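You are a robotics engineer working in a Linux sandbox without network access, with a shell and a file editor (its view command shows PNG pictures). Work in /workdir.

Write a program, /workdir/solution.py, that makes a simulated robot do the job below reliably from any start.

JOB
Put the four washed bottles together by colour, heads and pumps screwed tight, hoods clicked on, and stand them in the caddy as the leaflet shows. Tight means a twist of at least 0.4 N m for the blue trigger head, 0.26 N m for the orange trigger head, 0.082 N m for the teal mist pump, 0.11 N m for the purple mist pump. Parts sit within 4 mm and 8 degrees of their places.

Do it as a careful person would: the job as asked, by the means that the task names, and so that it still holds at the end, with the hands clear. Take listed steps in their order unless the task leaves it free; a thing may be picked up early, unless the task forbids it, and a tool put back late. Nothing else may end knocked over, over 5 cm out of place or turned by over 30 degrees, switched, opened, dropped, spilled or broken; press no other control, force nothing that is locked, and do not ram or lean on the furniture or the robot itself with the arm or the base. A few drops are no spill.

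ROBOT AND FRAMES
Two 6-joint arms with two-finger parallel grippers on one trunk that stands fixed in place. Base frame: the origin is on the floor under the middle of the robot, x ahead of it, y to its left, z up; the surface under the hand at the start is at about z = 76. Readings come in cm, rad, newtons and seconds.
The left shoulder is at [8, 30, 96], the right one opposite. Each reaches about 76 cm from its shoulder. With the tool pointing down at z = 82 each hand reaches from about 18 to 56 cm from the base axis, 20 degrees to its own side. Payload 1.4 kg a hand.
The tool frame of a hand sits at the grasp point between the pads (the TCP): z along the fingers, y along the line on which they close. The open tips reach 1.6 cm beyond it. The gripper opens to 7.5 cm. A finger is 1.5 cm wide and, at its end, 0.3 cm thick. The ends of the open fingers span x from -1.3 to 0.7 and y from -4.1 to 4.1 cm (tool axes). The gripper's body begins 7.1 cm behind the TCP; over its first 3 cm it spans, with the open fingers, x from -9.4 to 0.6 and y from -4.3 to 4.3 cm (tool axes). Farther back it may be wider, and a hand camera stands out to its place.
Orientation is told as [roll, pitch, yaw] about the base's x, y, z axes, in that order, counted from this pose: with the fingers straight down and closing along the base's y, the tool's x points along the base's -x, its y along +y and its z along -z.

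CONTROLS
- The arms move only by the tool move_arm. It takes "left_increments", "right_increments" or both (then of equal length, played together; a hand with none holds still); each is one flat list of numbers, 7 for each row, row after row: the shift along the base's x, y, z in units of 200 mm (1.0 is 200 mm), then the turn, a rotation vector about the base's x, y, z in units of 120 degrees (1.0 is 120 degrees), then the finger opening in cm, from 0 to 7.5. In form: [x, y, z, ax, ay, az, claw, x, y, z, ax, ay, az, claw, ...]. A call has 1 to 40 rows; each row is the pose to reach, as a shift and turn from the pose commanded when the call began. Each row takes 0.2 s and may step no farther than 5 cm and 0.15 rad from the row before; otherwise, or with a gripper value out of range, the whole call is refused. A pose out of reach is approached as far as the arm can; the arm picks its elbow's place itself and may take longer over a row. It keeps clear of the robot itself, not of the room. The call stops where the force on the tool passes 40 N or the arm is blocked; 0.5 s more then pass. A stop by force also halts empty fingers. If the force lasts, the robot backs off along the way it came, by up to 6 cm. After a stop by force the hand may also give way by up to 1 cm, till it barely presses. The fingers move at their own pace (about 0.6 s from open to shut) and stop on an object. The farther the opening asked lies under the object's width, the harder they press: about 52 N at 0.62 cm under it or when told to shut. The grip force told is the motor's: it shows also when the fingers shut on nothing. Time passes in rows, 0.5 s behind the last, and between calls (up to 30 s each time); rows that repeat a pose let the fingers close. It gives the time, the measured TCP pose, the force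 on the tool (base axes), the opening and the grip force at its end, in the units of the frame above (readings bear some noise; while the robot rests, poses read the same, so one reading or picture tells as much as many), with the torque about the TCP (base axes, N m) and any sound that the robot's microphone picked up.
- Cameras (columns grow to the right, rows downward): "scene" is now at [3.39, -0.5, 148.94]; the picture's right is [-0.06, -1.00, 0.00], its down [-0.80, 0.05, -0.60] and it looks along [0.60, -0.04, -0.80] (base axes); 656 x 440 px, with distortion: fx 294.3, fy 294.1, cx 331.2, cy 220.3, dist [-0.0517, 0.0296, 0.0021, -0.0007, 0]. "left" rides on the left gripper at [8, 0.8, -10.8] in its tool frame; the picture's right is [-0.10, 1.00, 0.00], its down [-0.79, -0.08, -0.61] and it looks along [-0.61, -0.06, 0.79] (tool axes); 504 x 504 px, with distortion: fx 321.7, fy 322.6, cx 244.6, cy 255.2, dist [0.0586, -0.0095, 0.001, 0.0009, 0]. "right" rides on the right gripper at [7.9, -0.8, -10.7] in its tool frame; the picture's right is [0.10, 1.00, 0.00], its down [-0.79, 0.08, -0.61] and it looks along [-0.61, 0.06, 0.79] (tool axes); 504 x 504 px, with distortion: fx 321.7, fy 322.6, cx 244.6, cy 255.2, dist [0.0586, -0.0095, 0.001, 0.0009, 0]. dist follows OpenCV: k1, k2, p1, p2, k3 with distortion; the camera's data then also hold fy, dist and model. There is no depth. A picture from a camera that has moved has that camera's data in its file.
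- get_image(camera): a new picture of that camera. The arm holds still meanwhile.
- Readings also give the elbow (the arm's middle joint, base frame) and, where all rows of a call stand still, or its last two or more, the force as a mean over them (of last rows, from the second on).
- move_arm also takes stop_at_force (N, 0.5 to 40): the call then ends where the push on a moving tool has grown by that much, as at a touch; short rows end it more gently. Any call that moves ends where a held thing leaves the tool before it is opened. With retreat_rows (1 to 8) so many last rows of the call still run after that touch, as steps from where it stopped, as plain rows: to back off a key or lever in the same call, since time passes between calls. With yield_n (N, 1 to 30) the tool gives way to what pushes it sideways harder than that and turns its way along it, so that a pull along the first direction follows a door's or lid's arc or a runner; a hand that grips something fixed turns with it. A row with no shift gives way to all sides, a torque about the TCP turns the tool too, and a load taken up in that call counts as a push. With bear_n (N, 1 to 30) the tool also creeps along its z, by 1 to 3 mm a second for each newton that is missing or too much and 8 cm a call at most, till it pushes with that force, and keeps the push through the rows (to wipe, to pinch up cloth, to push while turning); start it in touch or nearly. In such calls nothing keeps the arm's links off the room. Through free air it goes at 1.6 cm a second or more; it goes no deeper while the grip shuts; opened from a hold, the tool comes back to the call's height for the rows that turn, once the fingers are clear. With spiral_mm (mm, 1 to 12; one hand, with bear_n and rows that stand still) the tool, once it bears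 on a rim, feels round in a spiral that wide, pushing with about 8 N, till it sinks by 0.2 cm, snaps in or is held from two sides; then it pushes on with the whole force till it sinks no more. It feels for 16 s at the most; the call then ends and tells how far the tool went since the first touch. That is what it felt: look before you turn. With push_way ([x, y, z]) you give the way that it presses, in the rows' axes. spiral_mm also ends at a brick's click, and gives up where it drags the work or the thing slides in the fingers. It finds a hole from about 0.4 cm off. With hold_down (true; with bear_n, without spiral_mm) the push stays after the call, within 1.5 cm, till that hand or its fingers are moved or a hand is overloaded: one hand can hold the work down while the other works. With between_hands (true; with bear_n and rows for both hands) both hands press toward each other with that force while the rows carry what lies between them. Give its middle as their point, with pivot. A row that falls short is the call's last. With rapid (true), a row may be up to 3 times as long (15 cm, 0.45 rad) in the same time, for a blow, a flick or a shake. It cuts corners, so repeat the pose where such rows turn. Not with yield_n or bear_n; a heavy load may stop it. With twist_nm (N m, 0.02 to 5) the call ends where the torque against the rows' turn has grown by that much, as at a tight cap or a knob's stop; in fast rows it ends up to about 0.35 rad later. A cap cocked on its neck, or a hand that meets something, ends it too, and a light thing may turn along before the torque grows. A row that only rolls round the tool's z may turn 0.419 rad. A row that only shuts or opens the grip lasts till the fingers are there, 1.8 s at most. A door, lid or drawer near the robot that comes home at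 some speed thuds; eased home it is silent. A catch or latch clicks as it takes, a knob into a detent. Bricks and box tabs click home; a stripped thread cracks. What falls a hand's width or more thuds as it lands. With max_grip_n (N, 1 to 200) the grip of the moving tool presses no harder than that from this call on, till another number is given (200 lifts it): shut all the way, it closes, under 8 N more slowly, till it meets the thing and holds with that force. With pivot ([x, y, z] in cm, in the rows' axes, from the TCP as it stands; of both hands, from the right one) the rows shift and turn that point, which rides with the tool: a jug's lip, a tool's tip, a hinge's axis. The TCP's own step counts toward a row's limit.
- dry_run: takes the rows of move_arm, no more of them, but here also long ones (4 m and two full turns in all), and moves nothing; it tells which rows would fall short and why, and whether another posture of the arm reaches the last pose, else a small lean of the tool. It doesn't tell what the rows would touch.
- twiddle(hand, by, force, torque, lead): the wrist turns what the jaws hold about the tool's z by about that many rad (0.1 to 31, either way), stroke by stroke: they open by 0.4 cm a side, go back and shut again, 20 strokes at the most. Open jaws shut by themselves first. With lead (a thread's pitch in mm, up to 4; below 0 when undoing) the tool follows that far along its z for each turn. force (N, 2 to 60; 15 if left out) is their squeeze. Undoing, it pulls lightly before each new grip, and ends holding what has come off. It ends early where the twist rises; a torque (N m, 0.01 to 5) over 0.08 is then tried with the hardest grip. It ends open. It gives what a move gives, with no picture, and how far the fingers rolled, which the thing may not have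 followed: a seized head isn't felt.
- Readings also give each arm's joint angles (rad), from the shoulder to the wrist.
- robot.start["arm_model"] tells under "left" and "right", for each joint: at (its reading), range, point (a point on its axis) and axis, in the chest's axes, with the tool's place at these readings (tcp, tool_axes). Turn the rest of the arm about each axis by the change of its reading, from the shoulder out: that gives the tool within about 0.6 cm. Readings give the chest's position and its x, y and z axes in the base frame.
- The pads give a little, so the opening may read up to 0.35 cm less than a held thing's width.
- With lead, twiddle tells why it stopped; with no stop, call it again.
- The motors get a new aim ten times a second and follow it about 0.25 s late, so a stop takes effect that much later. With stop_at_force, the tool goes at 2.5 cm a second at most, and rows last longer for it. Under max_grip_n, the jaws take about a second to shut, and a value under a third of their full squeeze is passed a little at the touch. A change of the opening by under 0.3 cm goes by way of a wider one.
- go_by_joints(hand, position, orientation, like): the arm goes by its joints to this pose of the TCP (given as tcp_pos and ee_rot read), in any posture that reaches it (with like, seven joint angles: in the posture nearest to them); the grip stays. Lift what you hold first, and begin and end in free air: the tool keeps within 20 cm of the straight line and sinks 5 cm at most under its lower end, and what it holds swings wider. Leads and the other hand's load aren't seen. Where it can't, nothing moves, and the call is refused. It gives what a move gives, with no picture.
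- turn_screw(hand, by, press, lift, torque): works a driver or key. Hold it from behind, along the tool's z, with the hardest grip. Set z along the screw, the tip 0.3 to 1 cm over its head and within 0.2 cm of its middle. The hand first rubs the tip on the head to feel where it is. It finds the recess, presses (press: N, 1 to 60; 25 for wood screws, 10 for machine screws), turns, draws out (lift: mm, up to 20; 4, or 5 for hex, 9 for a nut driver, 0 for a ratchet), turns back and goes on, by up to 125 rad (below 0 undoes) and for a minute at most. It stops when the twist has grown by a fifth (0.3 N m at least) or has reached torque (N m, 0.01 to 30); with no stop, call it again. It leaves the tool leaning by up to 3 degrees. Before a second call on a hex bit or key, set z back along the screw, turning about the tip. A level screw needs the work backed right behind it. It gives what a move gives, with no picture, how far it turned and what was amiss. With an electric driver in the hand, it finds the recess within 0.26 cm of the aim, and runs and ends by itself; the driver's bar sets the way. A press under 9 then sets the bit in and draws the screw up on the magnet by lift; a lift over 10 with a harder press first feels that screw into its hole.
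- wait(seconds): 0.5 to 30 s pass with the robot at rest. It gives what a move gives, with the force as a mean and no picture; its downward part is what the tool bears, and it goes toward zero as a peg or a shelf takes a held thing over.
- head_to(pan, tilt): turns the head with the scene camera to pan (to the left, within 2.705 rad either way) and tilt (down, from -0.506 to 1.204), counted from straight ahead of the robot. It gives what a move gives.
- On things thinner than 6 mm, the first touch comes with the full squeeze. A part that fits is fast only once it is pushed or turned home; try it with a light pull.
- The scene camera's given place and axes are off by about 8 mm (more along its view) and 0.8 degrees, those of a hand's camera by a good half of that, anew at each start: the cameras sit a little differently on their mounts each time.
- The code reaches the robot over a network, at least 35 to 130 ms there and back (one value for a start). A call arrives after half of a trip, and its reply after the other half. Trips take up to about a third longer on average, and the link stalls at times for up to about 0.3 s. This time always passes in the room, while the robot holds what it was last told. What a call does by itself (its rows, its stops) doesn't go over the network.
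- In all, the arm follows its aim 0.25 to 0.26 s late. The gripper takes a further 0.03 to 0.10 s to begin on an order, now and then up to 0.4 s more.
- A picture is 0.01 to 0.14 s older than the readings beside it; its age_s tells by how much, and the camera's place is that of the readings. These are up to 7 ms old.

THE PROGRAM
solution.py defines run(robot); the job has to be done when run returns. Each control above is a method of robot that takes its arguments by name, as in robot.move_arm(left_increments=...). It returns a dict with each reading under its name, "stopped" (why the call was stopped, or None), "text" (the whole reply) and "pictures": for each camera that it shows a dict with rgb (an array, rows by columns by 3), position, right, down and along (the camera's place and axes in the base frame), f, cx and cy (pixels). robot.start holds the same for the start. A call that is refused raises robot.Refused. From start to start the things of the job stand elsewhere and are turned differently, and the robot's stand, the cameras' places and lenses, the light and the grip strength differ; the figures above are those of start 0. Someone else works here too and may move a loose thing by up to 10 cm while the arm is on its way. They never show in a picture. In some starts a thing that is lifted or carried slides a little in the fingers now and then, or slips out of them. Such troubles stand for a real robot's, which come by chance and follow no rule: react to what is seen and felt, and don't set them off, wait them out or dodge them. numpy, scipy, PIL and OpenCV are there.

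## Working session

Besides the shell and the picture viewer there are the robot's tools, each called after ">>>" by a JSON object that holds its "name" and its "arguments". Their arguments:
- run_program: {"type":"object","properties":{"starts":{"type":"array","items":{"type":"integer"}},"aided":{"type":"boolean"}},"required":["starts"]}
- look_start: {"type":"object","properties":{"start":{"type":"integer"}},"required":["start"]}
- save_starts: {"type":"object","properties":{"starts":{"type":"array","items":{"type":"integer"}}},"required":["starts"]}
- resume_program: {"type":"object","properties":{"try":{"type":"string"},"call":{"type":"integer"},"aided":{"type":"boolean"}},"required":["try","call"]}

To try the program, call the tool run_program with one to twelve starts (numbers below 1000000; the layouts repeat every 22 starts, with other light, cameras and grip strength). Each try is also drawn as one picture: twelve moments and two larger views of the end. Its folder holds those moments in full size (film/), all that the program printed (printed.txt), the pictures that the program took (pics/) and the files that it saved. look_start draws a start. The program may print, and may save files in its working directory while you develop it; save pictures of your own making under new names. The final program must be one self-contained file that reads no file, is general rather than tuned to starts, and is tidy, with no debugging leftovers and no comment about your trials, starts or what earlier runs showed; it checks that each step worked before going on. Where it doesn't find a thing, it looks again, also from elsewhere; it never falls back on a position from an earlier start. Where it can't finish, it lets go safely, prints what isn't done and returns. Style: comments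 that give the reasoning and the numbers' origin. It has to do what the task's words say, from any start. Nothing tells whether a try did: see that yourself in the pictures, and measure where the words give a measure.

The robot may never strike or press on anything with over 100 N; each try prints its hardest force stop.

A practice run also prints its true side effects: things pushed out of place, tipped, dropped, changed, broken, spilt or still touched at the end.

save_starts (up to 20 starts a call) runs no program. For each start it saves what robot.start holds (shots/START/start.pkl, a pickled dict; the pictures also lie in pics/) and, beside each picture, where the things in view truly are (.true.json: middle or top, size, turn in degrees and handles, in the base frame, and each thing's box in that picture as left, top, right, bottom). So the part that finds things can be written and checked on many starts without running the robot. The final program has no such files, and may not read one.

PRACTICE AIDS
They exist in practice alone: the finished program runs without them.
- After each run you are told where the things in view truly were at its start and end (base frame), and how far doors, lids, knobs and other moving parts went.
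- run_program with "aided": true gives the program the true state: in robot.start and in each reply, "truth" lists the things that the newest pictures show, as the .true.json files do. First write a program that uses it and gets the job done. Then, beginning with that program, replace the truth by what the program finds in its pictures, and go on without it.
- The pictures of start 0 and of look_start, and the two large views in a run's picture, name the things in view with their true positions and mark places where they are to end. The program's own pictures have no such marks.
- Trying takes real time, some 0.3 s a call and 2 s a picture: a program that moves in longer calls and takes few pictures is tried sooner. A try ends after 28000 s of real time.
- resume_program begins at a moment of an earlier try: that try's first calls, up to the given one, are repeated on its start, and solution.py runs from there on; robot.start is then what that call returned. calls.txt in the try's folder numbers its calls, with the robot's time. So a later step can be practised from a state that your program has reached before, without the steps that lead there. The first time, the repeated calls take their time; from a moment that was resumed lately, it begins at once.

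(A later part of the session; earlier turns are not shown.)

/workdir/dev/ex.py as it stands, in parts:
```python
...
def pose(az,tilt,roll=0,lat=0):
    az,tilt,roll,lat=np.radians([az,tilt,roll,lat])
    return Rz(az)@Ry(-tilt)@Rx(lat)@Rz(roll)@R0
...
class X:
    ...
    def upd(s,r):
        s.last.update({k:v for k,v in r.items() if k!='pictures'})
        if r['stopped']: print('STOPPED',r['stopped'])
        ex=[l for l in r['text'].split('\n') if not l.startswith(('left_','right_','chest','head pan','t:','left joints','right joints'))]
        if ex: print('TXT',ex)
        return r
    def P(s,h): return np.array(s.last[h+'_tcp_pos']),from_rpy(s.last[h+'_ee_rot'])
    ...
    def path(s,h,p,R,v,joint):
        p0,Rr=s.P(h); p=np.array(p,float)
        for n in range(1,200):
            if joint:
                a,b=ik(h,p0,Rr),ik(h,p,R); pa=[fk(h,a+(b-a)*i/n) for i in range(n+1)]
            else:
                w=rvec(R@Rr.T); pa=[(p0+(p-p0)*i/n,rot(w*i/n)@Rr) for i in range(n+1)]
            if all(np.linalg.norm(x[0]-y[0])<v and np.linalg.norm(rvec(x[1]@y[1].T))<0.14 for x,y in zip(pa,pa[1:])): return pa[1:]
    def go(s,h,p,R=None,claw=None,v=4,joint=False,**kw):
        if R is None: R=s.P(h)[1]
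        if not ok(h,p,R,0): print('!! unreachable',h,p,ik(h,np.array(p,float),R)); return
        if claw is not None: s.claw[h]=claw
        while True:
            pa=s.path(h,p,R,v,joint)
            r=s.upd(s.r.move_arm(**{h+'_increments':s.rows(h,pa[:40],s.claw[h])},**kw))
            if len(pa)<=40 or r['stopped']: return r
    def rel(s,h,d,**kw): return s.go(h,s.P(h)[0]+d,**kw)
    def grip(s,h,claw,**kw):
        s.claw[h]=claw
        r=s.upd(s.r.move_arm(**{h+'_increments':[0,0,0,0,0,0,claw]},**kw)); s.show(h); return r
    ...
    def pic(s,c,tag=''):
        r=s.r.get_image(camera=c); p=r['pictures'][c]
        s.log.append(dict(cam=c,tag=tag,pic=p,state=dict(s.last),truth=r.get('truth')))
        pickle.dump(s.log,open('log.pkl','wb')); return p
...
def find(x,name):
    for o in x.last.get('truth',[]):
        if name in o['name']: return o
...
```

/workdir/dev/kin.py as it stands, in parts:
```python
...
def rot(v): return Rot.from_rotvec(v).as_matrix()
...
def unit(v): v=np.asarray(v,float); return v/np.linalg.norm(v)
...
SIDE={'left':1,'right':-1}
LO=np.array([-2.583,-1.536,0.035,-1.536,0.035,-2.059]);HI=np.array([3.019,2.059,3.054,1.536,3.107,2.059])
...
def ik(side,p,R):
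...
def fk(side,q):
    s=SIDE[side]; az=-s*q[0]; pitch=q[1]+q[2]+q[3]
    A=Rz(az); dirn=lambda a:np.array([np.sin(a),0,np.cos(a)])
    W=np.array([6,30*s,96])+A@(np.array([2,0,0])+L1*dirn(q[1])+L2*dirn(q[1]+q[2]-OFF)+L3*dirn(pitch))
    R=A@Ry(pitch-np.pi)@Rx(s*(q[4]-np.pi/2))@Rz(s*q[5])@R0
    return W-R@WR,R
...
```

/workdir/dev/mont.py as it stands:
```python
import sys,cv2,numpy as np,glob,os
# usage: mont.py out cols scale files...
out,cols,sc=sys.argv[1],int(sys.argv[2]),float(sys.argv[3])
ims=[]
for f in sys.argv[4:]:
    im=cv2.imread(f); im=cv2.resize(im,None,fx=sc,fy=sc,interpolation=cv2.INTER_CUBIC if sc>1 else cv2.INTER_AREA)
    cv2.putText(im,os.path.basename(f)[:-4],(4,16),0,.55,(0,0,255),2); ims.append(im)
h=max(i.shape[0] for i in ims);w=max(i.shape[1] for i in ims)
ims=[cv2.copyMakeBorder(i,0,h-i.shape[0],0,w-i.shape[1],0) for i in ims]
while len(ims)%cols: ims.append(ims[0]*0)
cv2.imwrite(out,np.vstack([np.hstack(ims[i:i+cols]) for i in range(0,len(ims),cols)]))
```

>>> {"name": "run_program", "arguments": {"starts": [3,14,13], "aided": true}}

```text
start 3: the program ran to its end; ended at 15 s after 16 calls; force stops 0; side effects: sb teal pump is still touched; picture: runs/006_start3/film.png
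truly, at the start (base frame, cm): blue sprayer body middle [57.2, 5.3, 82.4], turned -50.0 degrees; teal mister body middle [35.9, -16.3, 81.0], turned -129.0 degrees; purple mister body middle [29.9, 8.3, 81.0], turned -41.0 degrees; orange sprayer body middle [28.2, -3.4, 82.4], turned 130.0 degrees; blue trigger head middle [50.4, -30.0, 84.7], turned 0.0 degrees; orange trigger head middle [53.0, -39.5, 78.2], turned 34.0 degrees; teal mist pump middle [40.5, -30.0, 82.6], turned -90.0 degrees; purple mist pump middle [40.5, -37.0, 82.6], turned -90.0 degrees; teal spray hood middle [31.0, -27.0, 77.8], turned -179.0 degrees; purple spray hood middle [35.0, -34.7, 77.8], turned -111.0 degrees; brown work mat middle [42.5, -10.0, 81.3], turned -90.0 degrees; bottle caddy middle [44.5, -10.0, 78.4], turned -90.0 degrees; bottle leaflet middle [68.5, -25.0, 89.3], turned -90.0 degrees; sponge middle [65.0, 43.0, 77.6]; left bench drawer middle [44.8, 13.0, 63.3], slid to 0.0 (shut 0.0, open 31.0); right bench drawer middle [44.8, -49.0, 63.3], slid to 0.0 (shut 0.0, open 31.0)
truly, at the end (base frame, cm): blue sprayer body middle [57.2, 5.3, 82.4], turned -50.0 degrees; teal mister body middle [35.9, -16.3, 81.0], turned -129.0 degrees; purple mister body middle [29.9, 8.3, 81.0], turned -41.0 degrees; orange sprayer body middle [28.2, -3.4, 82.4], turned 130.0 degrees; blue trigger head middle [50.4, -30.0, 84.7], turned 0.0 degrees; orange trigger head middle [53.0, -39.5, 78.2], turned 34.0 degrees; teal mist pump middle [35.6, -16.3, 91.4], turned -90.0 degrees; purple mist pump middle [40.5, -37.0, 82.6], turned -90.0 degrees; teal spray hood middle [31.0, -27.0, 77.8], turned -179.0 degrees; purple spray hood middle [35.0, -34.7, 77.8], turned -111.0 degrees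; brown work mat middle [42.5, -10.0, 81.3], turned -90.0 degrees; bottle caddy middle [44.5, -10.0, 78.4], turned -90.0 degrees; bottle leaflet middle [68.5, -25.0, 89.3], turned -90.0 degrees; left bench drawer middle [44.8, 13.0, 63.3], slid to 0.0 (shut 0.0, open 31.0)
truly, parts that move: left bench drawer slides from 0 (shut) to 310 (open) mm: 0 at the start, 0 to 0 on the way, 0 at the end; right bench drawer slides from 0 (shut) to 310 (open) mm: 0 at the start, 0 to 0 on the way, 0 at the end
1797982056.8755138
 right t 5.4 [40.66, -29.99, 86.13] [-0.004, 0.002, 0.0] F [0.5, -0.5, 0.7] T [-0.02, 0.03, 0.0] open 4.0 0.0
 right t 7.3 [40.65, -29.99, 86.02] [-0.002, 0.002, -0.002] F [-2.0, -0.2, -0.3] T [0.02, -0.03, 0.02] open 2.35 16.0
   T {'name': 'teal mister body', 'centre': [35.9, -16.3, 81.0], 'yaw': -129.0, 'tilt': 0, 'foot_top_z': [76.6, 85.4]}
   T {'name': 'teal mist pump', 'centre': [40.5, -30.1, 82.6], 'yaw': -90.0, 'tilt': 0, 'foot_top_z': [77.6, 87.7]}
   T {'name': 'teal spray hood', 'centre': [31.0, -27.0, 77.8], 'yaw': -179.0, 'tilt': 0, 'foot_top_z': [76.6, 78.9]}
   T {'name': 'teal mister body', 'centre': [35.9, -16.3, 81.0], 'yaw': -129.0, 'tilt': 0, 'foot_top_z': [76.6, 85.4]}
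   T {'name': 'teal mist pump', 'centre': [40.7, -30.1, 91.6], 'yaw': -90.0, 'tilt': 0, 'foot_top_z': [86.5, 96.6]}
   T {'name': 'teal spray hood', 'centre': [31.0, -27.0, 77.8], 'yaw': -179.0, 'tilt': 0, 'foot_top_z': [76.6, 78.9]}
 right t 10.8 [35.68, -16.24, 94.87] [0.005, 0.0, 0.004] F [-1.4, -0.1, -1.4] T [0.03, 0.01, 0.07] open 2.35 16.5
   T {'name': 'teal mister body', 'centre': [35.9, -16.3, 81.0], 'yaw': -129.0, 'tilt': 0, 'foot_top_z': [76.6, 85.4]}
   T {'name': 'teal mist pump', 'centre': [35.6, -16.3, 91.3], 'yaw': -90.0, 'tilt': 1, 'foot_top_z': [86.3, 96.4]}
   T {'name': 'teal spray hood', 'centre': [31.0, -27.0, 77.8], 'yaw': -179.0, 'tilt': 0, 'foot_top_z': [76.6, 78.9]}
 left t 14.8 [28.86, -4.15, 98.93] [-0.166, -0.787, -0.967] F [-2.1, 3.8, -1.7] T [0.03, 0.03, -0.04] open 7.5 0.0
   T {'name': 'teal mister body', 'centre': [35.9, -16.3, 81.0], 'yaw': -129.0, 'tilt': 0, 'foot_top_z': [76.6, 85.4]}
   T {'name': 'teal mist pump', 'centre': [35.6, -16.3, 91.3], 'yaw': -90.0, 'tilt': 1, 'foot_top_z': [86.3, 96.4]}
   T {'name': 'teal spray hood', 'centre': [31.0, -27.0, 77.8], 'yaw': -179.0, 'tilt': 0, 'foot_top_z': [76.6, 78.9]}
25.985646724700928 1797982082.8611622

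start 14: the program ran to its end; ended at 15 s after 16 calls; force stops 0; side effects: sb teal pump is still touched; picture: runs/006_start14/film.png
truly, at the start (base frame, cm): blue sprayer body middle [48.1, 15.4, 82.4], turned -173.0 degrees; teal mister body middle [33.3, -10.5, 81.0], turned -25.0 degrees; purple mister body middle [68.2, 21.7, 77.6], turned 89.0 degrees; orange sprayer body middle [46.7, 31.4, 82.4], turned 103.0 degrees; blue trigger head middle [53.7, -24.4, 82.9], turned -163.0 degrees; orange trigger head middle [51.3, -41.1, 78.5], turned -162.0 degrees; teal mist pump middle [45.4, -25.0, 82.6], turned -89.0 degrees; purple mist pump middle [45.5, -32.0, 82.6], turned -90.0 degrees; teal spray hood middle [34.6, -25.4, 77.8], turned 153.0 degrees; purple spray hood middle [41.0, -39.6, 77.8], turned 174.0 degrees; brown work mat middle [47.5, -5.0, 81.3], turned -90.0 degrees; bottle caddy middle [49.5, -5.0, 78.4], turned -90.0 degrees; left bench drawer middle [49.8, 18.0, 63.3], slid to 0.0 (shut 0.0, open 31.0); right bench drawer middle [49.8, -44.0, 63.3], slid to 0.0 (shut 0.0, open 31.0); bottle leaflet middle [73.5, -20.0, 89.3], turned -90.0 degrees; sponge middle [70.0, 48.0, 77.6]
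truly, at the end (base frame, cm): blue sprayer body middle [48.1, 15.4, 82.4], turned -173.0 degrees; teal mister body middle [33.3, -10.5, 81.0], turned -25.0 degrees; purple mister body middle [68.2, 21.7, 77.6], turned 89.0 degrees; orange sprayer body middle [46.7, 31.4, 82.4], turned 103.0 degrees; blue trigger head middle [53.7, -24.4, 82.9], turned -163.0 degrees; orange trigger head middle [51.3, -41.1, 78.5], turned -162.0 degrees; teal mist pump middle [33.1, -10.0, 91.6], turned -89.0 degrees; purple mist pump middle [45.5, -32.0, 82.6], turned -90.0 degrees; teal spray hood middle [34.6, -25.4, 77.8], turned 153.0 degrees; purple spray hood middle [41.0, -39.6, 77.8], turned 174.0 degrees; brown work mat middle [47.5, -5.0, 81.3], turned -90.0 degrees; bottle caddy middle [49.5, -5.0, 78.4], turned -90.0 degrees; bottle leaflet middle [73.5, -20.0, 89.3], turned -90.0 degrees
truly, parts that move: left bench drawer slides from 0 (shut) to 310 (open) mm: 0 at the start, 0 to 0 on the way, 0 at the end; right bench drawer slides from 0 (shut) to 310 (open) mm: 0 at the start, 0 to 0 on the way, 0 at the end
1797982057.159591
 right t 5.8 [45.43, -24.99, 86.09] [0.0, -0.002, -0.007] F [2.9, 0.9, 0.1] T [-0.05, 0.05, -0.03] open 4.0 0.1
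 right t 7.8 [45.41, -24.99, 86.04] [0.0, -0.002, -0.003] F [-2.1, -1.1, 0.9] T [0.04, 0.0, 0.0] open 2.33 15.6
   T {'name': 'teal mister body', 'centre': [33.3, -10.5, 81.0], 'yaw': -25.0, 'tilt': 0, 'foot_top_z': [76.6, 85.4]}
   T {'name': 'teal mist pump', 'centre': [45.5, -24.9, 82.6], 'yaw': -89.0, 'tilt': 0, 'foot_top_z': [77.6, 87.7]}
   T {'name': 'teal spray hood', 'centre': [34.6, -25.4, 77.8], 'yaw': 153.0, 'tilt': 0, 'foot_top_z': [76.6, 78.9]}
   T {'name': 'teal mister body', 'centre': [33.3, -10.5, 81.0], 'yaw': -25.0, 'tilt': 0, 'foot_top_z': [76.6, 85.4]}
   T {'name': 'teal mist pump', 'centre': [45.4, -24.9, 91.5], 'yaw': -89.0, 'tilt': 0, 'foot_top_z': [86.5, 96.5]}
   T {'name': 'teal spray hood', 'centre': [34.6, -25.4, 77.8], 'yaw': 153.0, 'tilt': 0, 'foot_top_z': [76.6, 78.9]}
 right t 11.6 [33.24, -10.43, 95.1] [0.005, 0.002, -0.002] F [3.5, 2.6, 0.7] T [0.01, 0.07, 0.02] open 2.33 15.8
   T {'name': 'teal mister body', 'centre': [33.3, -10.5, 81.0], 'yaw': -25.0, 'tilt': 0, 'foot_top_z': [76.6, 85.4]}
   T {'name': 'teal mist pump', 'centre': [33.1, -9.9, 91.6], 'yaw': -89.0, 'tilt': 1, 'foot_top_z': [86.6, 96.7]}
   T {'name': 'teal spray hood', 'centre': [34.6, -25.4, 77.8], 'yaw': 153.0, 'tilt': 0, 'foot_top_z': [76.6, 78.9]}
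 left t 15.1 [26.3, 1.39, 98.91] [-0.171, -0.789, -0.962] F [-1.2, 0.1, 2.3] T [0.06, 0.04, 0.07] open 7.5 0.1
   T {'name': 'teal mister body', 'centre': [33.3, -10.5, 81.0], 'yaw': -25.0, 'tilt': 0, 'foot_top_z': [76.6, 85.4]}
   T {'name': 'teal mist pump', 'centre': [33.1, -10.0, 91.6], 'yaw': -89.0, 'tilt': 1, 'foot_top_z': [86.5, 96.6]}
   T {'name': 'teal spray hood', 'centre': [34.6, -25.4, 77.8], 'yaw': 153.0, 'tilt': 0, 'foot_top_z': [76.6, 78.9]}
27.125035524368286 1797982084.2846286

start 13: the program ran to its end; ended at 15 s after 16 calls; force stops 0; side effects: sb teal pump is still touched; picture: runs/006_start13/film.png
truly, at the start (base frame, cm): blue sprayer body middle [39.3, 36.8, 82.4], turned -122.0 degrees; teal mister body middle [33.3, -5.5, 81.0], turned 4.0 degrees; purple mister body middle [60.8, 13.1, 81.0], turned 101.0 degrees; orange sprayer body middle [39.7, 16.9, 82.4], turned 38.0 degrees; blue trigger head middle [55.4, -20.0, 84.7], turned 0.0 degrees; orange trigger head middle [56.4, -54.0, 79.2], turned -162.0 degrees; teal mist pump middle [45.5, -20.0, 82.6], turned -90.0 degrees; purple mist pump middle [45.5, -27.0, 82.6], turned -90.0 degrees; teal spray hood middle [30.4, -14.8, 77.2], turned -62.0 degrees; purple spray hood middle [38.3, -29.4, 77.8], turned -64.0 degrees; left bench drawer middle [49.8, 23.0, 63.3], slid to 0.0 (shut 0.0, open 31.0); right bench drawer middle [49.8, -39.0, 63.3], slid to 0.0 (shut 0.0, open 31.0); brown work mat middle [47.5, 0.0, 81.3], turned -90.0 degrees; bottle caddy middle [49.5, 0.0, 78.4], turned -90.0 degrees; bottle leaflet middle [73.5, -15.0, 89.3], turned -90.0 degrees; sponge middle [70.0, 53.0, 77.6]
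truly, at the end (base frame, cm): teal mister body middle [33.3, -5.5, 81.0], turned 4.0 degrees; purple mister body middle [60.8, 13.1, 81.0], turned 101.0 degrees; orange sprayer body middle [39.7, 16.9, 82.4], turned 38.0 degrees; blue trigger head middle [55.4, -20.0, 84.7], turned 0.0 degrees; orange trigger head middle [56.4, -54.0, 79.2], turned -162.0 degrees; teal mist pump middle [33.3, -6.2, 91.4], turned -90.0 degrees; purple mist pump middle [45.5, -27.0, 82.6], turned -90.0 degrees; teal spray hood middle [30.4, -14.8, 77.2], turned -62.0 degrees; purple spray hood middle [38.3, -29.4, 77.8], turned -64.0 degrees; brown work mat middle [47.5, 0.0, 81.3], turned -90.0 degrees; bottle caddy middle [49.5, 0.0, 78.4], turned -90.0 degrees; bottle leaflet middle [73.5, -15.0, 89.3], turned -90.0 degrees
truly, parts that move: left bench drawer slides from 0 (shut) to 310 (open) mm: 0 at the start, 0 to 0 on the way, 0 at the end; right bench drawer slides from 0 (shut) to 310 (open) mm: 0 at the start, 0 to 0 on the way, 0 at the end
1797982057.3387938
 right t 5.8 [45.51, -19.99, 86.03] [-0.005, 0.0, -0.002] F [-0.9, -0.6, 0.0] T [0.03, 0.05, -0.02] open 4.0 0.0
 right t 7.8 [45.52, -19.89, 86.01] [0.002, -0.002, -0.003] F [-2.5, -0.5, 0.2] T [0.05, 0.01, 0.02] open 2.34 13.5
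   T {'name': 'teal mister body', 'centre': [33.3, -5.5, 81.0], 'yaw': 4.0, 'tilt': 0, 'foot_top_z': [76.6, 85.4]}
   T {'name': 'teal mist pump', 'centre': [45.5, -20.1, 82.7], 'yaw': -90.0, 'tilt': 1, 'foot_top_z': [77.6, 87.7]}
   T {'name': 'teal spray hood', 'centre': [30.4, -14.8, 77.2], 'yaw': -62.0, 'tilt': 0, 'foot_top_z': [76.0, 78.3]}
   T {'name': 'teal mister body', 'centre': [33.3, -5.5, 81.0], 'yaw': 4.0, 'tilt': 0, 'foot_top_z': [76.6, 85.4]}
   T {'name': 'teal mist pump', 'centre': [45.6, -20.1, 91.5], 'yaw': -90.0, 'tilt': 1, 'foot_top_z': [86.5, 96.6]}
   T {'name': 'teal spray hood', 'centre': [30.4, -14.8, 77.2], 'yaw': -62.0, 'tilt': 0, 'foot_top_z': [76.0, 78.3]}
 right t 11.6 [33.2, -5.62, 94.98] [-0.002, 0.009, 0.0] F [4.3, 4.2, 1.8] T [0.02, 0.06, 0.02] open 2.34 14.0
   T {'name': 'teal mister body', 'centre': [33.3, -5.5, 81.0], 'yaw': 4.0, 'tilt': 0, 'foot_top_z': [76.6, 85.4]}
   T {'name': 'teal mist pump', 'centre': [33.3, -6.2, 91.4], 'yaw': -90.0, 'tilt': 2, 'foot_top_z': [86.4, 96.5]}
   T {'name': 'teal spray hood', 'centre': [30.4, -14.8, 77.2], 'yaw': -62.0, 'tilt': 0, 'foot_top_z': [76.0, 78.3]}
 left t 15.1 [26.35, 6.42, 99.14] [-0.174, -0.79, -0.96] F [2.1, -1.4, 1.9] T [0.07, 0.0, -0.03] open 7.49 0.1
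   T {'name': 'teal mister body', 'centre': [33.3, -5.5, 81.0], 'yaw': 4.0, 'tilt': 0, 'foot_top_z': [76.6, 85.4]}
   T {'name': 'teal mist pump', 'centre': [33.3, -6.2, 91.4], 'yaw': -90.0, 'tilt': 2, 'foot_top_z': [86.4, 96.5]}
   T {'name': 'teal spray hood', 'centre': [30.4, -14.8, 77.2], 'yaw': -62.0, 'tilt': 0, 'foot_top_z': [76.0, 78.3]}
29.7031192779541 1797982087.0419152
```

```bash
cd /workdir; ls runs/006_start3/pics/*.png | xargs -n1 basename | tr '\n' ' '; d=runs/006_start3/pics; python3 dev/mont.py v/a.png 3 1.2 $(ls $d/*right.png | sed -n '3p;4p;5p') $(ls $d/*left.png | tail -1) $(ls runs/006_start14/pics/*left.png | tail -1) $(ls runs/006_start13/pics/*left.png | tail -1)
```

```text
000_left.png 000_right.png 000_scene.png 005_right.png 008_right.png 010_right.png 012_right.png 017_left.png 018_scene.png 
```

View /workdir/v/a.png

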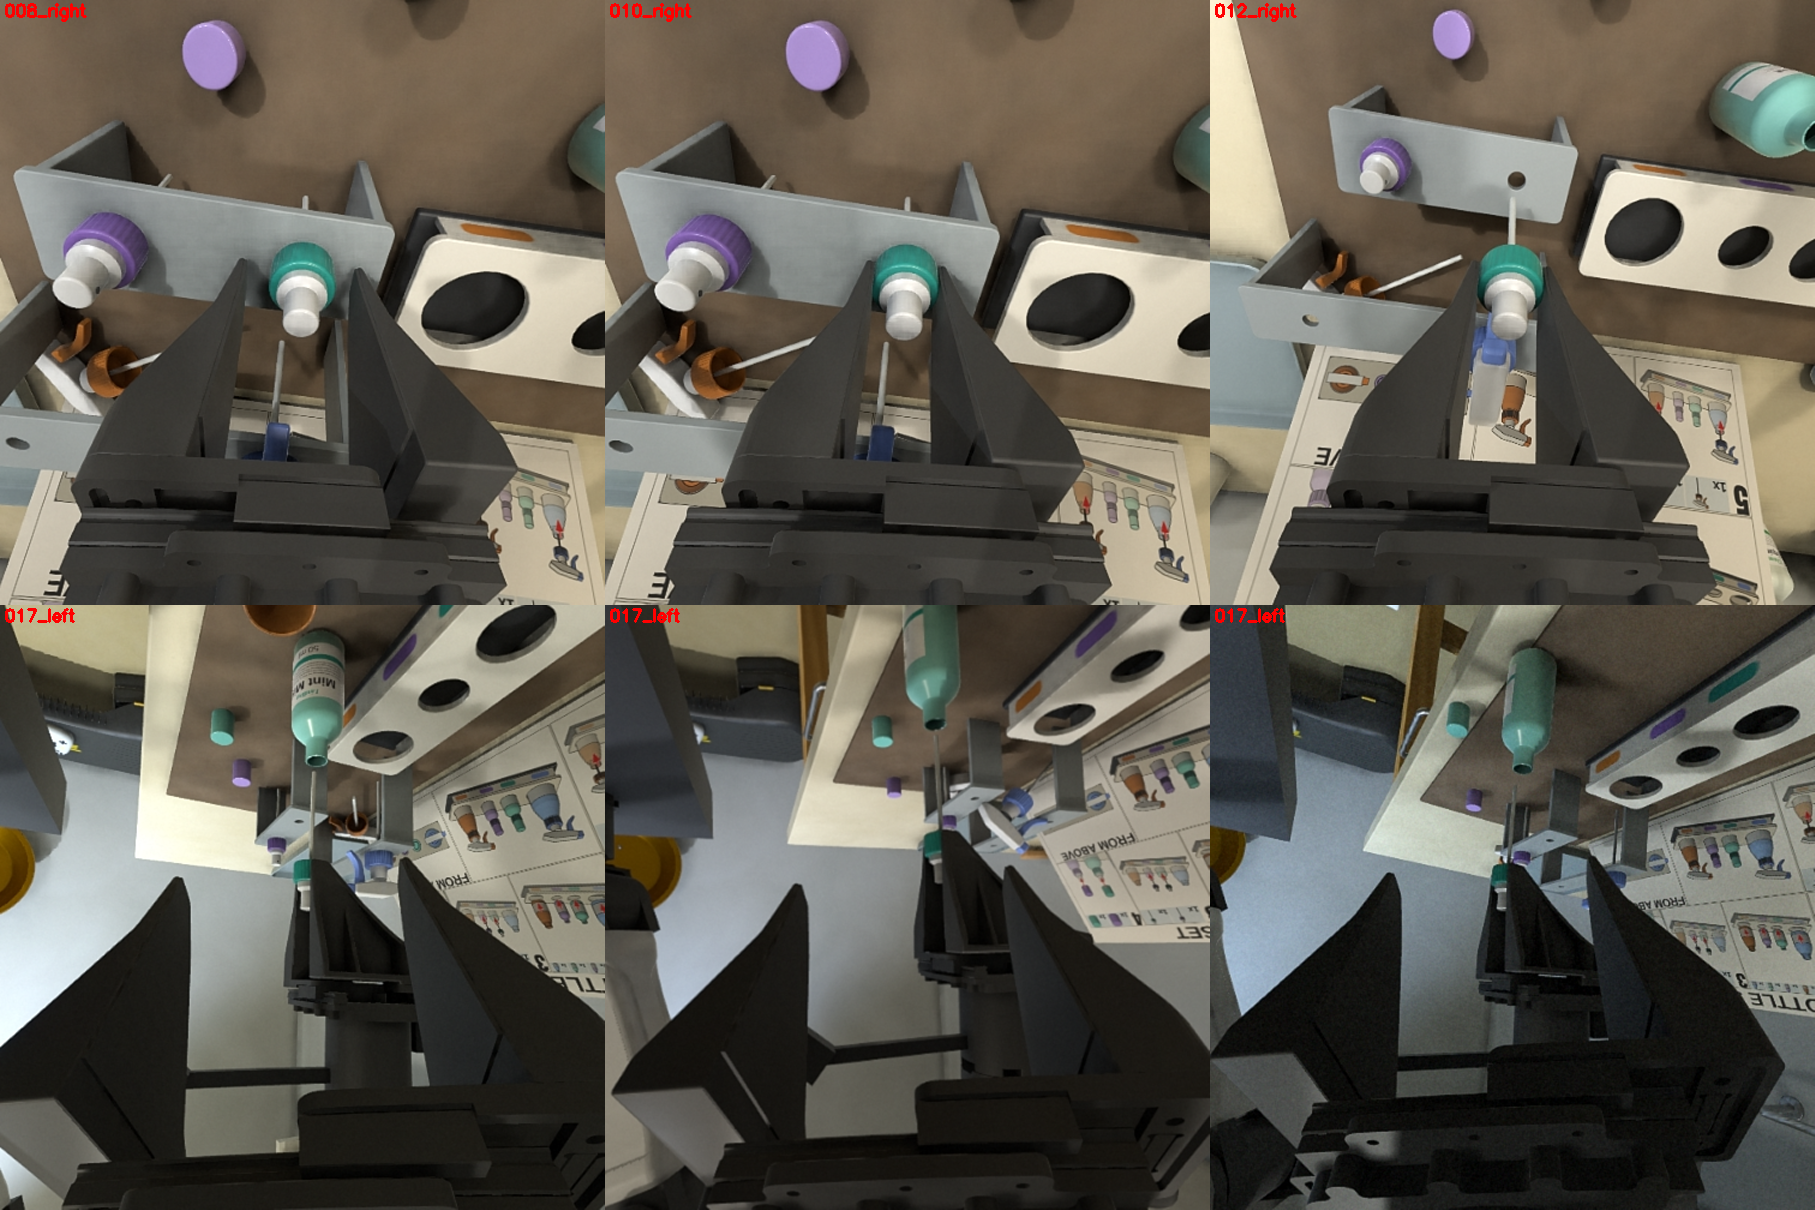

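```bash
cd /workdir; cat >> dev/ex.py <<'E'
def brief(x,h,names,tag=''):
    l=x.last
    s=f"{tag} t{l['t']} p{l[h+'_tcp_pos']} yaw{np.degrees(l[h+'_ee_rot'][2]):.0f} F{l[h+'_ft_force']} T{l[h+'_torque']} o{l[h+'_opening']}"
    for n in names:
        o=x.find(n)
        if o: s+=f" |{o['centre']} y{o['yaw']:.0f} t{o['tilt']}"
    print(s)
X.brief=brief
E
cat > solution.py <<'E'
import sys
sys.path.insert(0,'/workdir/dev')
from ex import *
def run(robot):
    x=X(robot); h='right'; N=['teal mist pump','teal mister']
    x.pic('left')
    x.last['truth']=x.log[-1]['truth']
    C=lambda n:np.array(x.find(n)['centre'])
    def centre(dz):
        d=C(N[1])-C(N[0]); d[2]=dz; x.rel(h,d,v=1); x.brief(h,N)
    centre(0);centre(-2)
    x.go(h,x.P(h)[0],pose(0,0,90));centre(-2);centre(-2)
    x.rel(h,[0,0,-5],v=.3,stop_at_force=5); x.brief(h,N,'touch'); x.pic('left');x.pic('right')
    for i in range(9):
        rows=[]
        for k in range(1,5): rows+=[0,0,0,0,0,-k*5/120,0]
        x.upd(robot.move_arm(right_increments=rows,bear_n=8,max_grip_n=30)); x.brief(h,N,'turn')
    x.pic('left')
E
```

```text
(no output)
```

>>> {"name": "resume_program", "arguments": {"try": "runs/006_start3", "call": 16, "aided": true}}

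```text
start 3: the program ran to its end; ended at 38 s after 19 calls; force stops 0; side effects: sb teal pump is still touched; picture: runs/007_start3/film.png
truly, at the start (base frame, cm): blue sprayer body middle [57.2, 5.3, 82.4], turned -50.0 degrees; teal mister body middle [35.9, -16.3, 81.0], turned -129.0 degrees; purple mister body middle [29.9, 8.3, 81.0], turned -41.0 degrees; orange sprayer body middle [28.2, -3.4, 82.4], turned 130.0 degrees; blue trigger head middle [50.4, -30.0, 84.7], turned 0.0 degrees; orange trigger head middle [53.0, -39.5, 78.2], turned 34.0 degrees; teal mist pump middle [40.5, -30.0, 82.6], turned -90.0 degrees; purple mist pump middle [40.5, -37.0, 82.6], turned -90.0 degrees; teal spray hood middle [31.0, -27.0, 77.8], turned -179.0 degrees; purple spray hood middle [35.0, -34.7, 77.8], turned -111.0 degrees; brown work mat middle [42.5, -10.0, 81.3], turned -90.0 degrees; bottle caddy middle [44.5, -10.0, 78.4], turned -90.0 degrees; bottle leaflet middle [68.5, -25.0, 89.3], turned -90.0 degrees; sponge middle [65.0, 43.0, 77.6]; left bench drawer middle [44.8, 13.0, 63.3], slid to 0.0 (shut 0.0, open 31.0); right bench drawer middle [44.8, -49.0, 63.3], slid to 0.0 (shut 0.0, open 31.0)
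truly, at the end (base frame, cm): teal mister body middle [35.7, -16.5, 81.1], turned -143.0 degrees; purple mister body middle [29.9, 8.3, 81.0], turned -41.0 degrees; orange sprayer body middle [28.2, -3.4, 82.4], turned 130.0 degrees; blue trigger head middle [50.4, -30.0, 84.7], turned 0.0 degrees; orange trigger head middle [53.0, -39.5, 78.2], turned 34.0 degrees; teal mist pump middle [35.6, -16.4, 82.8], turned -180.0 degrees; purple mist pump middle [40.5, -37.0, 82.6], turned -90.0 degrees; teal spray hood middle [31.0, -27.0, 77.8], turned -179.0 degrees; purple spray hood middle [35.0, -34.7, 77.8], turned -111.0 degrees; brown work mat middle [42.5, -10.0, 81.3], turned -90.0 degrees; bottle caddy middle [44.5, -10.0, 78.4], turned -90.0 degrees; bottle leaflet middle [68.5, -25.0, 89.3], turned -90.0 degrees; left bench drawer middle [44.8, 13.0, 63.3], slid to 0.0 (shut 0.0, open 31.0); right bench drawer middle [44.8, -49.0, 63.3], slid to 0.0 (shut 0.0, open 31.0)
truly, parts that move: left bench drawer slides from 0 (shut) to 310 (open) mm: 0 at the start, 0 to 0 on the way, 0 at the end; right bench drawer slides from 0 (shut) to 310 (open) mm: 0 at the start, 0 to 0 on the way, 0 at the end
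 t15.8 p[36.01, -16.09, 94.89] yaw0 F[-3.5, -0.7, -0.9] T[0.06, 0.01, -0.03] o2.35 |[36.0, -16.1, 91.4] y-90 t1 |[35.9, -16.3, 81.0] y-129 t0
 t17.0 p[35.88, -16.47, 93.19] yaw-0 F[1.5, 0.9, 0.5] T[0.03, 0.02, -0.06] o2.35 |[35.8, -16.5, 89.7] y-90 t1 |[35.9, -16.3, 81.0] y-129 t0
 t21.2 p[35.54, -16.34, 90.88] yaw90 F[2.2, 0.3, 1.0] T[-0.07, -0.02, 0.04] o2.35 |[35.9, -16.6, 87.6] y0 t3 |[35.9, -16.4, 81.0] y-128 t1
 t22.4 p[35.67, -16.19, 88.98] yaw90 F[-0.3, -0.8, 1.5] T[-0.03, 0.02, 0.01] o2.35 |[36.1, -16.5, 85.7] y0 t3 |[35.9, -16.3, 81.0] y-128 t0
STOPPED stopped in row 12 (right hand): the force on the tool changed by as much as was asked; the commanded pose now lies on the row's line, as far along as the tool got
TXT ["stopped in row 12 (right hand): the force on the tool changed by as much as was asked; the commanded pose now lies on the row's line, as far along as the tool got"]
touch t25.4 p[35.65, -16.18, 86.2] yaw90 F[-0.3, 1.0, 1.1] T[-0.04, 0.0, -0.01] o2.35 |[36.0, -16.3, 82.9] y0 t2 |[36.1, -16.4, 81.0] y-129 t2
turn t26.9 p[35.63, -16.27, 86.1] yaw70 F[-1.1, -0.2, 8.3] T[0.08, 0.05, 0.04] o2.32 |[36.0, -16.4, 82.9] y-19 t1 |[36.0, -16.4, 81.0] y-130 t1
turn t28.3 p[35.63, -16.29, 86.14] yaw51 F[0.7, 1.1, 12.1] T[0.07, 0.09, 0.02] o2.32 |[35.9, -16.5, 82.9] y-39 t2 |[35.9, -16.5, 81.0] y-132 t2
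turn t29.7 p[35.61, -16.35, 86.17] yaw31 F[-1.8, -0.7, 10.8] T[0.06, -0.03, 0.06] o2.32 |[35.8, -16.5, 82.9] y-59 t2 |[35.9, -16.5, 81.0] y-134 t2
turn t31.1 p[35.63, -16.39, 86.27] yaw10 F[3.1, 0.9, 8.6] T[-0.07, -0.05, 0.08] o2.32 |[35.7, -16.6, 82.9] y-79 t2 |[35.8, -16.6, 81.0] y-136 t2
turn t32.5 p[35.58, -16.36, 86.29] yaw-9 F[1.7, 0.0, 16.9] T[-0.09, -0.02, 0.08] o2.32 |[35.7, -16.6, 82.9] y-99 t3 |[35.7, -16.6, 81.0] y-139 t3
turn t33.9 p[35.52, -16.3, 86.34] yaw-30 F[1.2, -1.7, 10.8] T[-0.04, 0.06, 0.05] o2.32 |[35.6, -16.6, 82.9] y-120 t3 |[35.7, -16.6, 81.0] y-142 t3
turn t35.3 p[35.53, -16.29, 86.36] yaw-50 F[1.3, -1.2, 11.2] T[-0.09, 0.04, 0.05] o2.32 |[35.5, -16.5, 82.9] y-140 t4 |[35.6, -16.6, 81.1] y-143 t4
turn t36.7 p[35.55, -16.25, 86.35] yaw-69 F[0.6, -2.4, 11.1] T[-0.04, 0.0, 0.04] o2.32 |[35.6, -16.4, 82.8] y-159 t4 |[35.6, -16.5, 81.1] y-143 t4
turn t38.1 p[35.55, -16.26, 86.33] yaw-90 F[-2.2, -3.1, 4.5] T[0.0, 0.03, 0.06] o2.32 |[35.6, -16.4, 82.8] y-180 t4 |[35.7, -16.5, 81.1] y-143 t4
```

```bash
cd /workdir; cat > solution.py <<'E'
import sys
sys.path.insert(0,'/workdir/dev')
from ex import *
def run(robot):
    x=X(robot); h='right'; N=['teal mist pump','teal mister']
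    x.pic('left')
    x.last['truth']=x.log[-1]['truth']
    C=lambda n:np.array(x.find(n)['centre'])
    for stroke in range(3):
        x.grip(h,3.6); x.brief(h,N,'open')
        p=C(N[0])+[-.3,.2,3.3]
        x.go(h,p,pose(0,0,0));x.go(h,p,pose(0,0,90));x.brief(h,N,'back')
        x.grip(h,0,max_grip_n=30)
        for i in range(6):
            rows=[]
            for k in range(1,5): rows+=[0,0,0,0,0,-k*7.5/120,0]
            x.upd(robot.move_arm(right_increments=rows,bear_n=8,max_grip_n=30)); x.brief(h,N,'turn')
    x.pic('left')
E
```

```text
(no output)
```

>>> {"name": "resume_program", "arguments": {"try": "runs/007_start3", "call": 35, "aided": true}}

```text
start 3: the program ran to its end; ended at 89 s after 32 calls; force stops 0; side effects: sb teal pump is still touched; picture: runs/008_start3/film.png
truly, at the start (base frame, cm): blue sprayer body middle [57.2, 5.3, 82.4], turned -50.0 degrees; teal mister body middle [35.9, -16.3, 81.0], turned -129.0 degrees; purple mister body middle [29.9, 8.3, 81.0], turned -41.0 degrees; orange sprayer body middle [28.2, -3.4, 82.4], turned 130.0 degrees; blue trigger head middle [50.4, -30.0, 84.7], turned 0.0 degrees; orange trigger head middle [53.0, -39.5, 78.2], turned 34.0 degrees; teal mist pump middle [40.5, -30.0, 82.6], turned -90.0 degrees; purple mist pump middle [40.5, -37.0, 82.6], turned -90.0 degrees; teal spray hood middle [31.0, -27.0, 77.8], turned -179.0 degrees; purple spray hood middle [35.0, -34.7, 77.8], turned -111.0 degrees; brown work mat middle [42.5, -10.0, 81.3], turned -90.0 degrees; bottle caddy middle [44.5, -10.0, 78.4], turned -90.0 degrees; bottle leaflet middle [68.5, -25.0, 89.3], turned -90.0 degrees; sponge middle [65.0, 43.0, 77.6]; left bench drawer middle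 [44.8, 13.0, 63.3], slid to 0.0 (shut 0.0, open 31.0); right bench drawer middle [44.8, -49.0, 63.3], slid to 0.0 (shut 0.0, open 31.0)
truly, at the end (base frame, cm): teal mister body middle [31.8, -18.8, 81.2], turned -44.0 degrees; purple mister body middle [29.9, 8.3, 81.0], turned -41.0 degrees; orange sprayer body middle [28.2, -3.4, 82.4], turned 130.0 degrees; blue trigger head middle [50.4, -30.0, 84.7], turned 0.0 degrees; orange trigger head middle [53.0, -39.5, 78.3], turned 34.0 degrees; teal mist pump middle [31.9, -18.6, 82.7], turned 7.0 degrees; purple mist pump middle [40.5, -37.0, 82.6], turned -90.0 degrees; teal spray hood middle [31.0, -27.0, 77.8], turned -179.0 degrees; purple spray hood middle [35.0, -34.7, 77.8], turned -111.0 degrees; brown work mat middle [42.5, -10.0, 81.3], turned -90.0 degrees; bottle caddy middle [44.5, -10.0, 78.4], turned -90.0 degrees; bottle leaflet middle [68.5, -25.0, 89.3], turned -90.0 degrees; right bench drawer middle [44.8, -49.0, 63.3], slid to 0.0 (shut 0.0, open 31.0); left bench drawer middle [44.8, 13.0, 63.3], slid to 0.0 (shut 0.0, open 31.0)
truly, parts that move: left bench drawer slides from 0 (shut) to 310 (open) mm: 0 at the start, 0 to 0 on the way, 0 at the end; right bench drawer slides from 0 (shut) to 310 (open) mm: 0 at the start, 0 to 0 on the way, 0 at the end
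 -16.72, 85.7] yaw90 F[0.0, 0.5, 0.2] T[-0.02, -0.02, -0.01] o3.61 |[35.7, -17.0, 82.6] y0 t0 |[35.7, -17.0, 81.0] y-160 t0
 right t 63.8 [35.43, -16.76, 85.74] [0.004, 0.007, 1.573] F [-0.6, -0.9, 0.0] T [0.03, 0.0, -0.01] open 2.35 26.2
turn t65.2 p[35.35, -16.86, 85.62] yaw61 F[-1.4, -0.2, 8.8] T[0.0, -0.01, 0.05] o2.32 |[35.7, -17.0, 82.6] y-29 t1 |[35.7, -17.0, 81.0] y-163 t1
turn t66.5 p[35.3, -16.96, 85.73] yaw31 F[0.8, -0.4, 7.1] T[-0.03, 0.04, 0.05] o2.32 |[35.5, -17.1, 82.6] y-58 t3 |[35.6, -17.1, 81.0] y-167 t3
turn t67.9 p[35.28, -16.94, 85.79] yaw1 F[1.6, 0.9, 12.5] T[-0.06, -0.02, 0.02] o2.32 |[35.4, -17.1, 82.6] y-89 t4 |[35.5, -17.1, 81.1] y-171 t4
turn t69.3 p[35.22, -16.92, 85.9] yaw-29 F[-0.5, -0.7, 7.6] T[-0.09, -0.02, 0.07] o2.32 |[35.3, -17.1, 82.6] y-118 t4 |[35.4, -17.2, 81.1] y-178 t4
turn t70.7 p[34.94, -17.06, 85.94] yaw-59 F[1.1, -1.1, 9.2] T[-0.16, 0.03, 0.1] o2.32 |[34.9, -17.3, 82.6] y-148 t5 |[35.0, -17.4, 81.1] y159 t5
turn t72.0 p[34.54, -17.05, 85.95] yaw-89 F[-1.9, -2.4, 11.5] T[-0.14, 0.07, 0.05] o2.32 |[34.5, -17.3, 82.6] y-178 t6 |[34.5, -17.5, 81.1] y129 t6
 right t 73.0 [35.23, -16.74, 85.79] [-0.007, 0.007, -1.562] F [-1.6, -0.8, 2.2] T [0.01, 0.08, 0.04] open 3.61 0.0
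open t73.0 p[35.23, -16.74, 85.79] yaw-89 F[-1.6, -0.8, 2.2] T[0.01, 0.08, 0.04] o3.61 |[34.6, -17.9, 82.6] y-178 t0 |[34.6, -17.9, 81.0] y129 t0
back t79.0 p[34.23, -17.69, 85.92] yaw90 F[1.8, 1.9, -0.3] T[-0.03, 0.03, -0.05] o3.61 |[34.6, -18.0, 82.5] y-175 t0 |[34.6, -18.0, 81.0] y132 t0
 right t 80.6 [34.23, -17.7, 85.92] [0.003, 0.003, 1.576] F [0.0, 0.7, -1.0] T [-0.02, 0.0, -0.02] open 2.32 26.6
turn t82.0 p[34.19, -18.03, 85.85] yaw61 F[-1.7, -1.1, 8.7] T[0.05, 0.08, 0.07] o2.32 |[34.5, -18.4, 82.5] y156 t1 |[34.5, -18.4, 81.0] y103 t1
turn t83.4 p[33.87, -18.42, 85.97] yaw31 F[-1.4, -1.3, 7.8] T[-0.11, 0.06, 0.11] o2.32 |[34.0, -19.0, 82.6] y126 t3 |[34.1, -19.0, 81.0] y73 t3
turn t84.8 p[33.46, -18.69, 86.08] yaw2 F[-0.5, -2.4, 10.9] T[-0.16, 0.04, 0.07] o2.32 |[33.4, -19.3, 82.6] y96 t4 |[33.5, -19.4, 81.1] y44 t4
turn t86.1 p[33.01, -18.78, 86.18] yaw-28 F[2.6, -2.8, 13.2] T[-0.18, 0.12, 0.05] o2.32 |[32.8, -19.3, 82.6] y67 t6 |[32.9, -19.4, 81.1] y15 t6
turn t87.5 p[32.61, -18.62, 86.25] yaw-58 F[-0.9, -3.0, 11.9] T[-0.29, 0.09, 0.09] o2.3 |[32.3, -19.1, 82.7] y37 t7 |[32.3, -19.3, 81.1] y-15 t7
turn t88.9 p[32.23, -18.28, 86.28] yaw-88 F[-0.6, -1.7, 12.0] T[-0.25, 0.28, 0.08] o2.3 |[31.9, -18.6, 82.7] y7 t9 |[31.8, -18.8, 81.2] y-44 t9
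```

```bash
cd /workdir; cut -c1-200 runs/008_start3/printed.txt | head -14; ls runs
```

```text
 right t 39.2 [35.63, -16.16, 86.06] [-0.007, -0.002, -1.564] F [-0.6, -0.3, -0.3] T [0.03, 0.03, 0.03] open 3.61 0.0
open t39.2 p[35.63, -16.16, 86.06] yaw-90 F[-0.6, -0.3, -0.3] T[0.03, 0.03, 0.03] o3.61 |[35.8, -16.7, 82.8] y-180 t0 |[35.8, -16.7, 81.0] y-143 t0
back t45.2 p[35.41, -16.51, 86.14] yaw90 F[2.1, 2.1, -0.7] T[0.05, -0.01, -0.04] o3.61 |[35.8, -16.7, 82.8] y-180 t0 |[35.8, -16.7, 81.0] y-143 t0
 right t 46.6 [35.41, -16.48, 86.16] [0.0, 0.002, 1.569] F [-1.1, -0.4, 0.1] T [-0.02, 0.0, -0.01] open 2.32 26.4
turn t48.0 p[35.32, -16.54, 86.1] yaw61 F[-0.4, 0.6, 10.7] T[0.02, 0.08, 0.06] o2.32 |[35.7, -16.7, 82.8] y151 t2 |[35.7, -16.7, 81.0] y-147 t2
turn t49.3 p[35.36, -16.6, 86.17] yaw31 F[1.4, 0.7, 9.7] T[-0.05, -0.02, 0.06] o2.32 |[35.6, -16.8, 82.8] y121 t3 |[35.7, -16.8, 81.0] y-153 t3
turn t50.9 p[35.31, -16.54, 86.24] yaw1 F[1.5, -0.4, 10.3] T[-0.05, -0.06, 0.07] o2.32 |[35.4, -16.8, 82.8] y91 t4 |[35.6, -16.8, 81.1] y-155 t4
turn t52.3 p[35.31, -16.51, 86.32] yaw-30 F[3.3, 0.0, 9.1] T[-0.05, 0.01, 0.06] o2.32 |[35.3, -16.7, 82.8] y61 t5 |[35.5, -16.8, 81.1] y-159 t5
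turn t53.7 p[35.32, -16.49, 86.34] yaw-60 F[3.4, -2.2, 12.0] T[-0.1, 0.05, 0.05] o2.32 |[35.3, -16.6, 82.7] y31 t5 |[35.5, -16.7, 81.1] y-160 t5
turn t55.1 p[35.34, -16.41, 86.3] yaw-90 F[-0.4, -2.2, 8.2] T[-0.07, 0.01, 0.05] o2.32 |[35.5, -16.5, 82.7] y0 t5 |[35.5, -16.6, 81.1] y-161 t5
 right t 56.1 [35.4, -16.41, 86.09] [-0.004, 0.002, -1.566] F [0.1, -0.9, 1.7] T [0.01, 0.06, 0.0] open 3.61 0.1
open t56.1 p[35.4, -16.41, 86.09] yaw-90 F[0.1, -0.9, 1.7] T[0.01, 0.06, 0.0] o3.61 |[35.7, -17.0, 82.6] y0 t0 |[35.7, -17.0, 81.0] y-160 t0
back t62.2 p[35.4, -16.72, 85.7] yaw90 F[0.0, 0.5, 0.2] T[-0.02, -0.02, -0.01] o3.61 |[35.7, -17.0, 82.6] y0 t0 |[35.7, -17.0, 81.0] y-160 t0
 right t 63.8 [35.43, -16.76, 85.74] [0.004, 0.007, 1.573] F [-0.6, -0.9, 0.0] T [0.03, 0.0, -0.01] open 2.35 26.2
003_start2
004_start0
005_start0
006_start13
006_start14
006_start3
007_start3
008_start3
```

```bash
cd /workdir
cat >> dev/ex.py <<'E'
CAMP={'left':np.array([8,.8,-10.8]),'right':np.array([7.9,-.8,-10.7])}
def camR(h):
    s=SIDE[h]; M=np.array([[-.1*s,1,0],[-.79,-.08*s,-.61],[-.61,-.06*s,.79]]).T
    u,_,v=np.linalg.svd(M); return u@v
BODY=np.array([[0,4,1.6],[0,-4,1.6],[10,0,-10.8],[8,0,-8.8],[-9.4,5,-7],[-9.4,-5,-7],[.6,6,-7],[.6,-6,-7],[-11,0,-17],[-4,0,-24]])
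def view(h,target,az,el,dist,zmin,rng,tries=60,xmax=99,pix=(0,-.38)):
    best=None
    d=-np.array([np.cos(el)*np.cos(az),np.cos(el)*np.sin(az),np.sin(el)]); c=np.array(target)-dist*d
    for k in range(tries):
        ray=camR(h)@unit([pix[0]+rng.uniform(-.1,.1),pix[1]+rng.uniform(-.05,.05),1])
        ax=np.cross(ray,d); R=rot(d*rng.uniform(-np.pi,np.pi))@rot(unit(ax)*np.arccos(ray@d))
        p=c-R@CAMP[h]; q=ik(h,p,R)
        if q is None: continue
        m=min((q-LO).min(),(HI-q).min(),q[2]-.5,q[4]-.35,2.8-q[4]); B=p+BODY@R.T
        if m>.05 and B[:,2].min()>zmin and B[:,0].max()<xmax and B[:,0].min()>16 and (best is None or m>best[0]): best=(m,p,R,q)
    return best
def safe_go(x,h,p,R,zmin):
    a=ik(h,*x.P(h)); b=ik(h,p,R)
    low=min((lambda P:(P[0]+BODY@P[1].T)[:,2].min())(fk(h,a+(b-a)*t)) for t in np.linspace(0,1,15))
    if low<zmin-1.5:
        q=(a+b)/2; q[1]=min(q[1],0.0); q[2]=1.5; q[3]=.8
        x.go(h,*fk(h,q),joint=True)
    x.go(h,p,R,joint=True)
E
cat > solution.py <<'E'
import sys,io,contextlib
sys.path.insert(0,'/workdir/dev')
from ex import *
def run(robot):
    with open('out.txt','w') as f, contextlib.redirect_stdout(f): work(robot)
def work(robot):
    x=X(robot); rng=np.random.default_rng(int(robot.start['pictures']['scene']['f']))
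    T={o['name']:np.array(o['centre']) for o in robot.start['truth']}
    c=np.array([T['teal mist pump'][0]+4,T['teal mist pump'][1]+20,78]).round(1)
    park=lambda h:x.go(h,*fk(h,np.array([-.9,-.2,1.7,1.0,1.57,0])),joint=True)
    for h in SIDE:
        if x.P(h)[0][2]<95: x.rel(h,[0,0,9])
        park(h)
    x.pic('scene','s0')
    for h in SIDE:
        x.pic(h,'open'); x.grip(h,0); x.pic(h,'shut'); x.grip(h,3.5); x.pic(h,'half'); x.grip(h,7.5)
    robot.head_to(pan=-.5,tilt=1.0); x.pic('scene','s1')
    robot.head_to(pan=.35,tilt=1.0); x.pic('scene','s2')
    for h in SIDE:
        jobs=[('kit',c+[0,-6 if h=='right' else 2,0],rng.uniform(22,36),93.5) for i in range(11)]
        if h=='right':
            jobs+=[('orange head',T['orange trigger head'],rng.uniform(19,23),89.5)]*5+[('blue head',T['blue trigger head']+[0,0,2],rng.uniform(19,22),93)]*4
        else:
            jobs+=[(n,T[n],rng.uniform(19,24),90) for n in T if 'body' in n for k in range(2)]
        for tag,t,dist,zmin in jobs:
            for k in range(60):
                v=view(h,t,rng.uniform(-np.pi,np.pi),rng.uniform(.5,1.5),dist+k*.05,zmin,rng,12,xmax=c[0]+15 if h=='right' or tag=='kit' else 75)
                if v: break
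            if not v: print('none',tag); continue
            safe_go(x,h,v[1],v[2],zmin); x.pic(h,tag)
        safe_go(x,h,*fk(h,np.array([-.9,-.2,1.7,1.0,1.57,0])),93)
E
```

```text
(no output)
```

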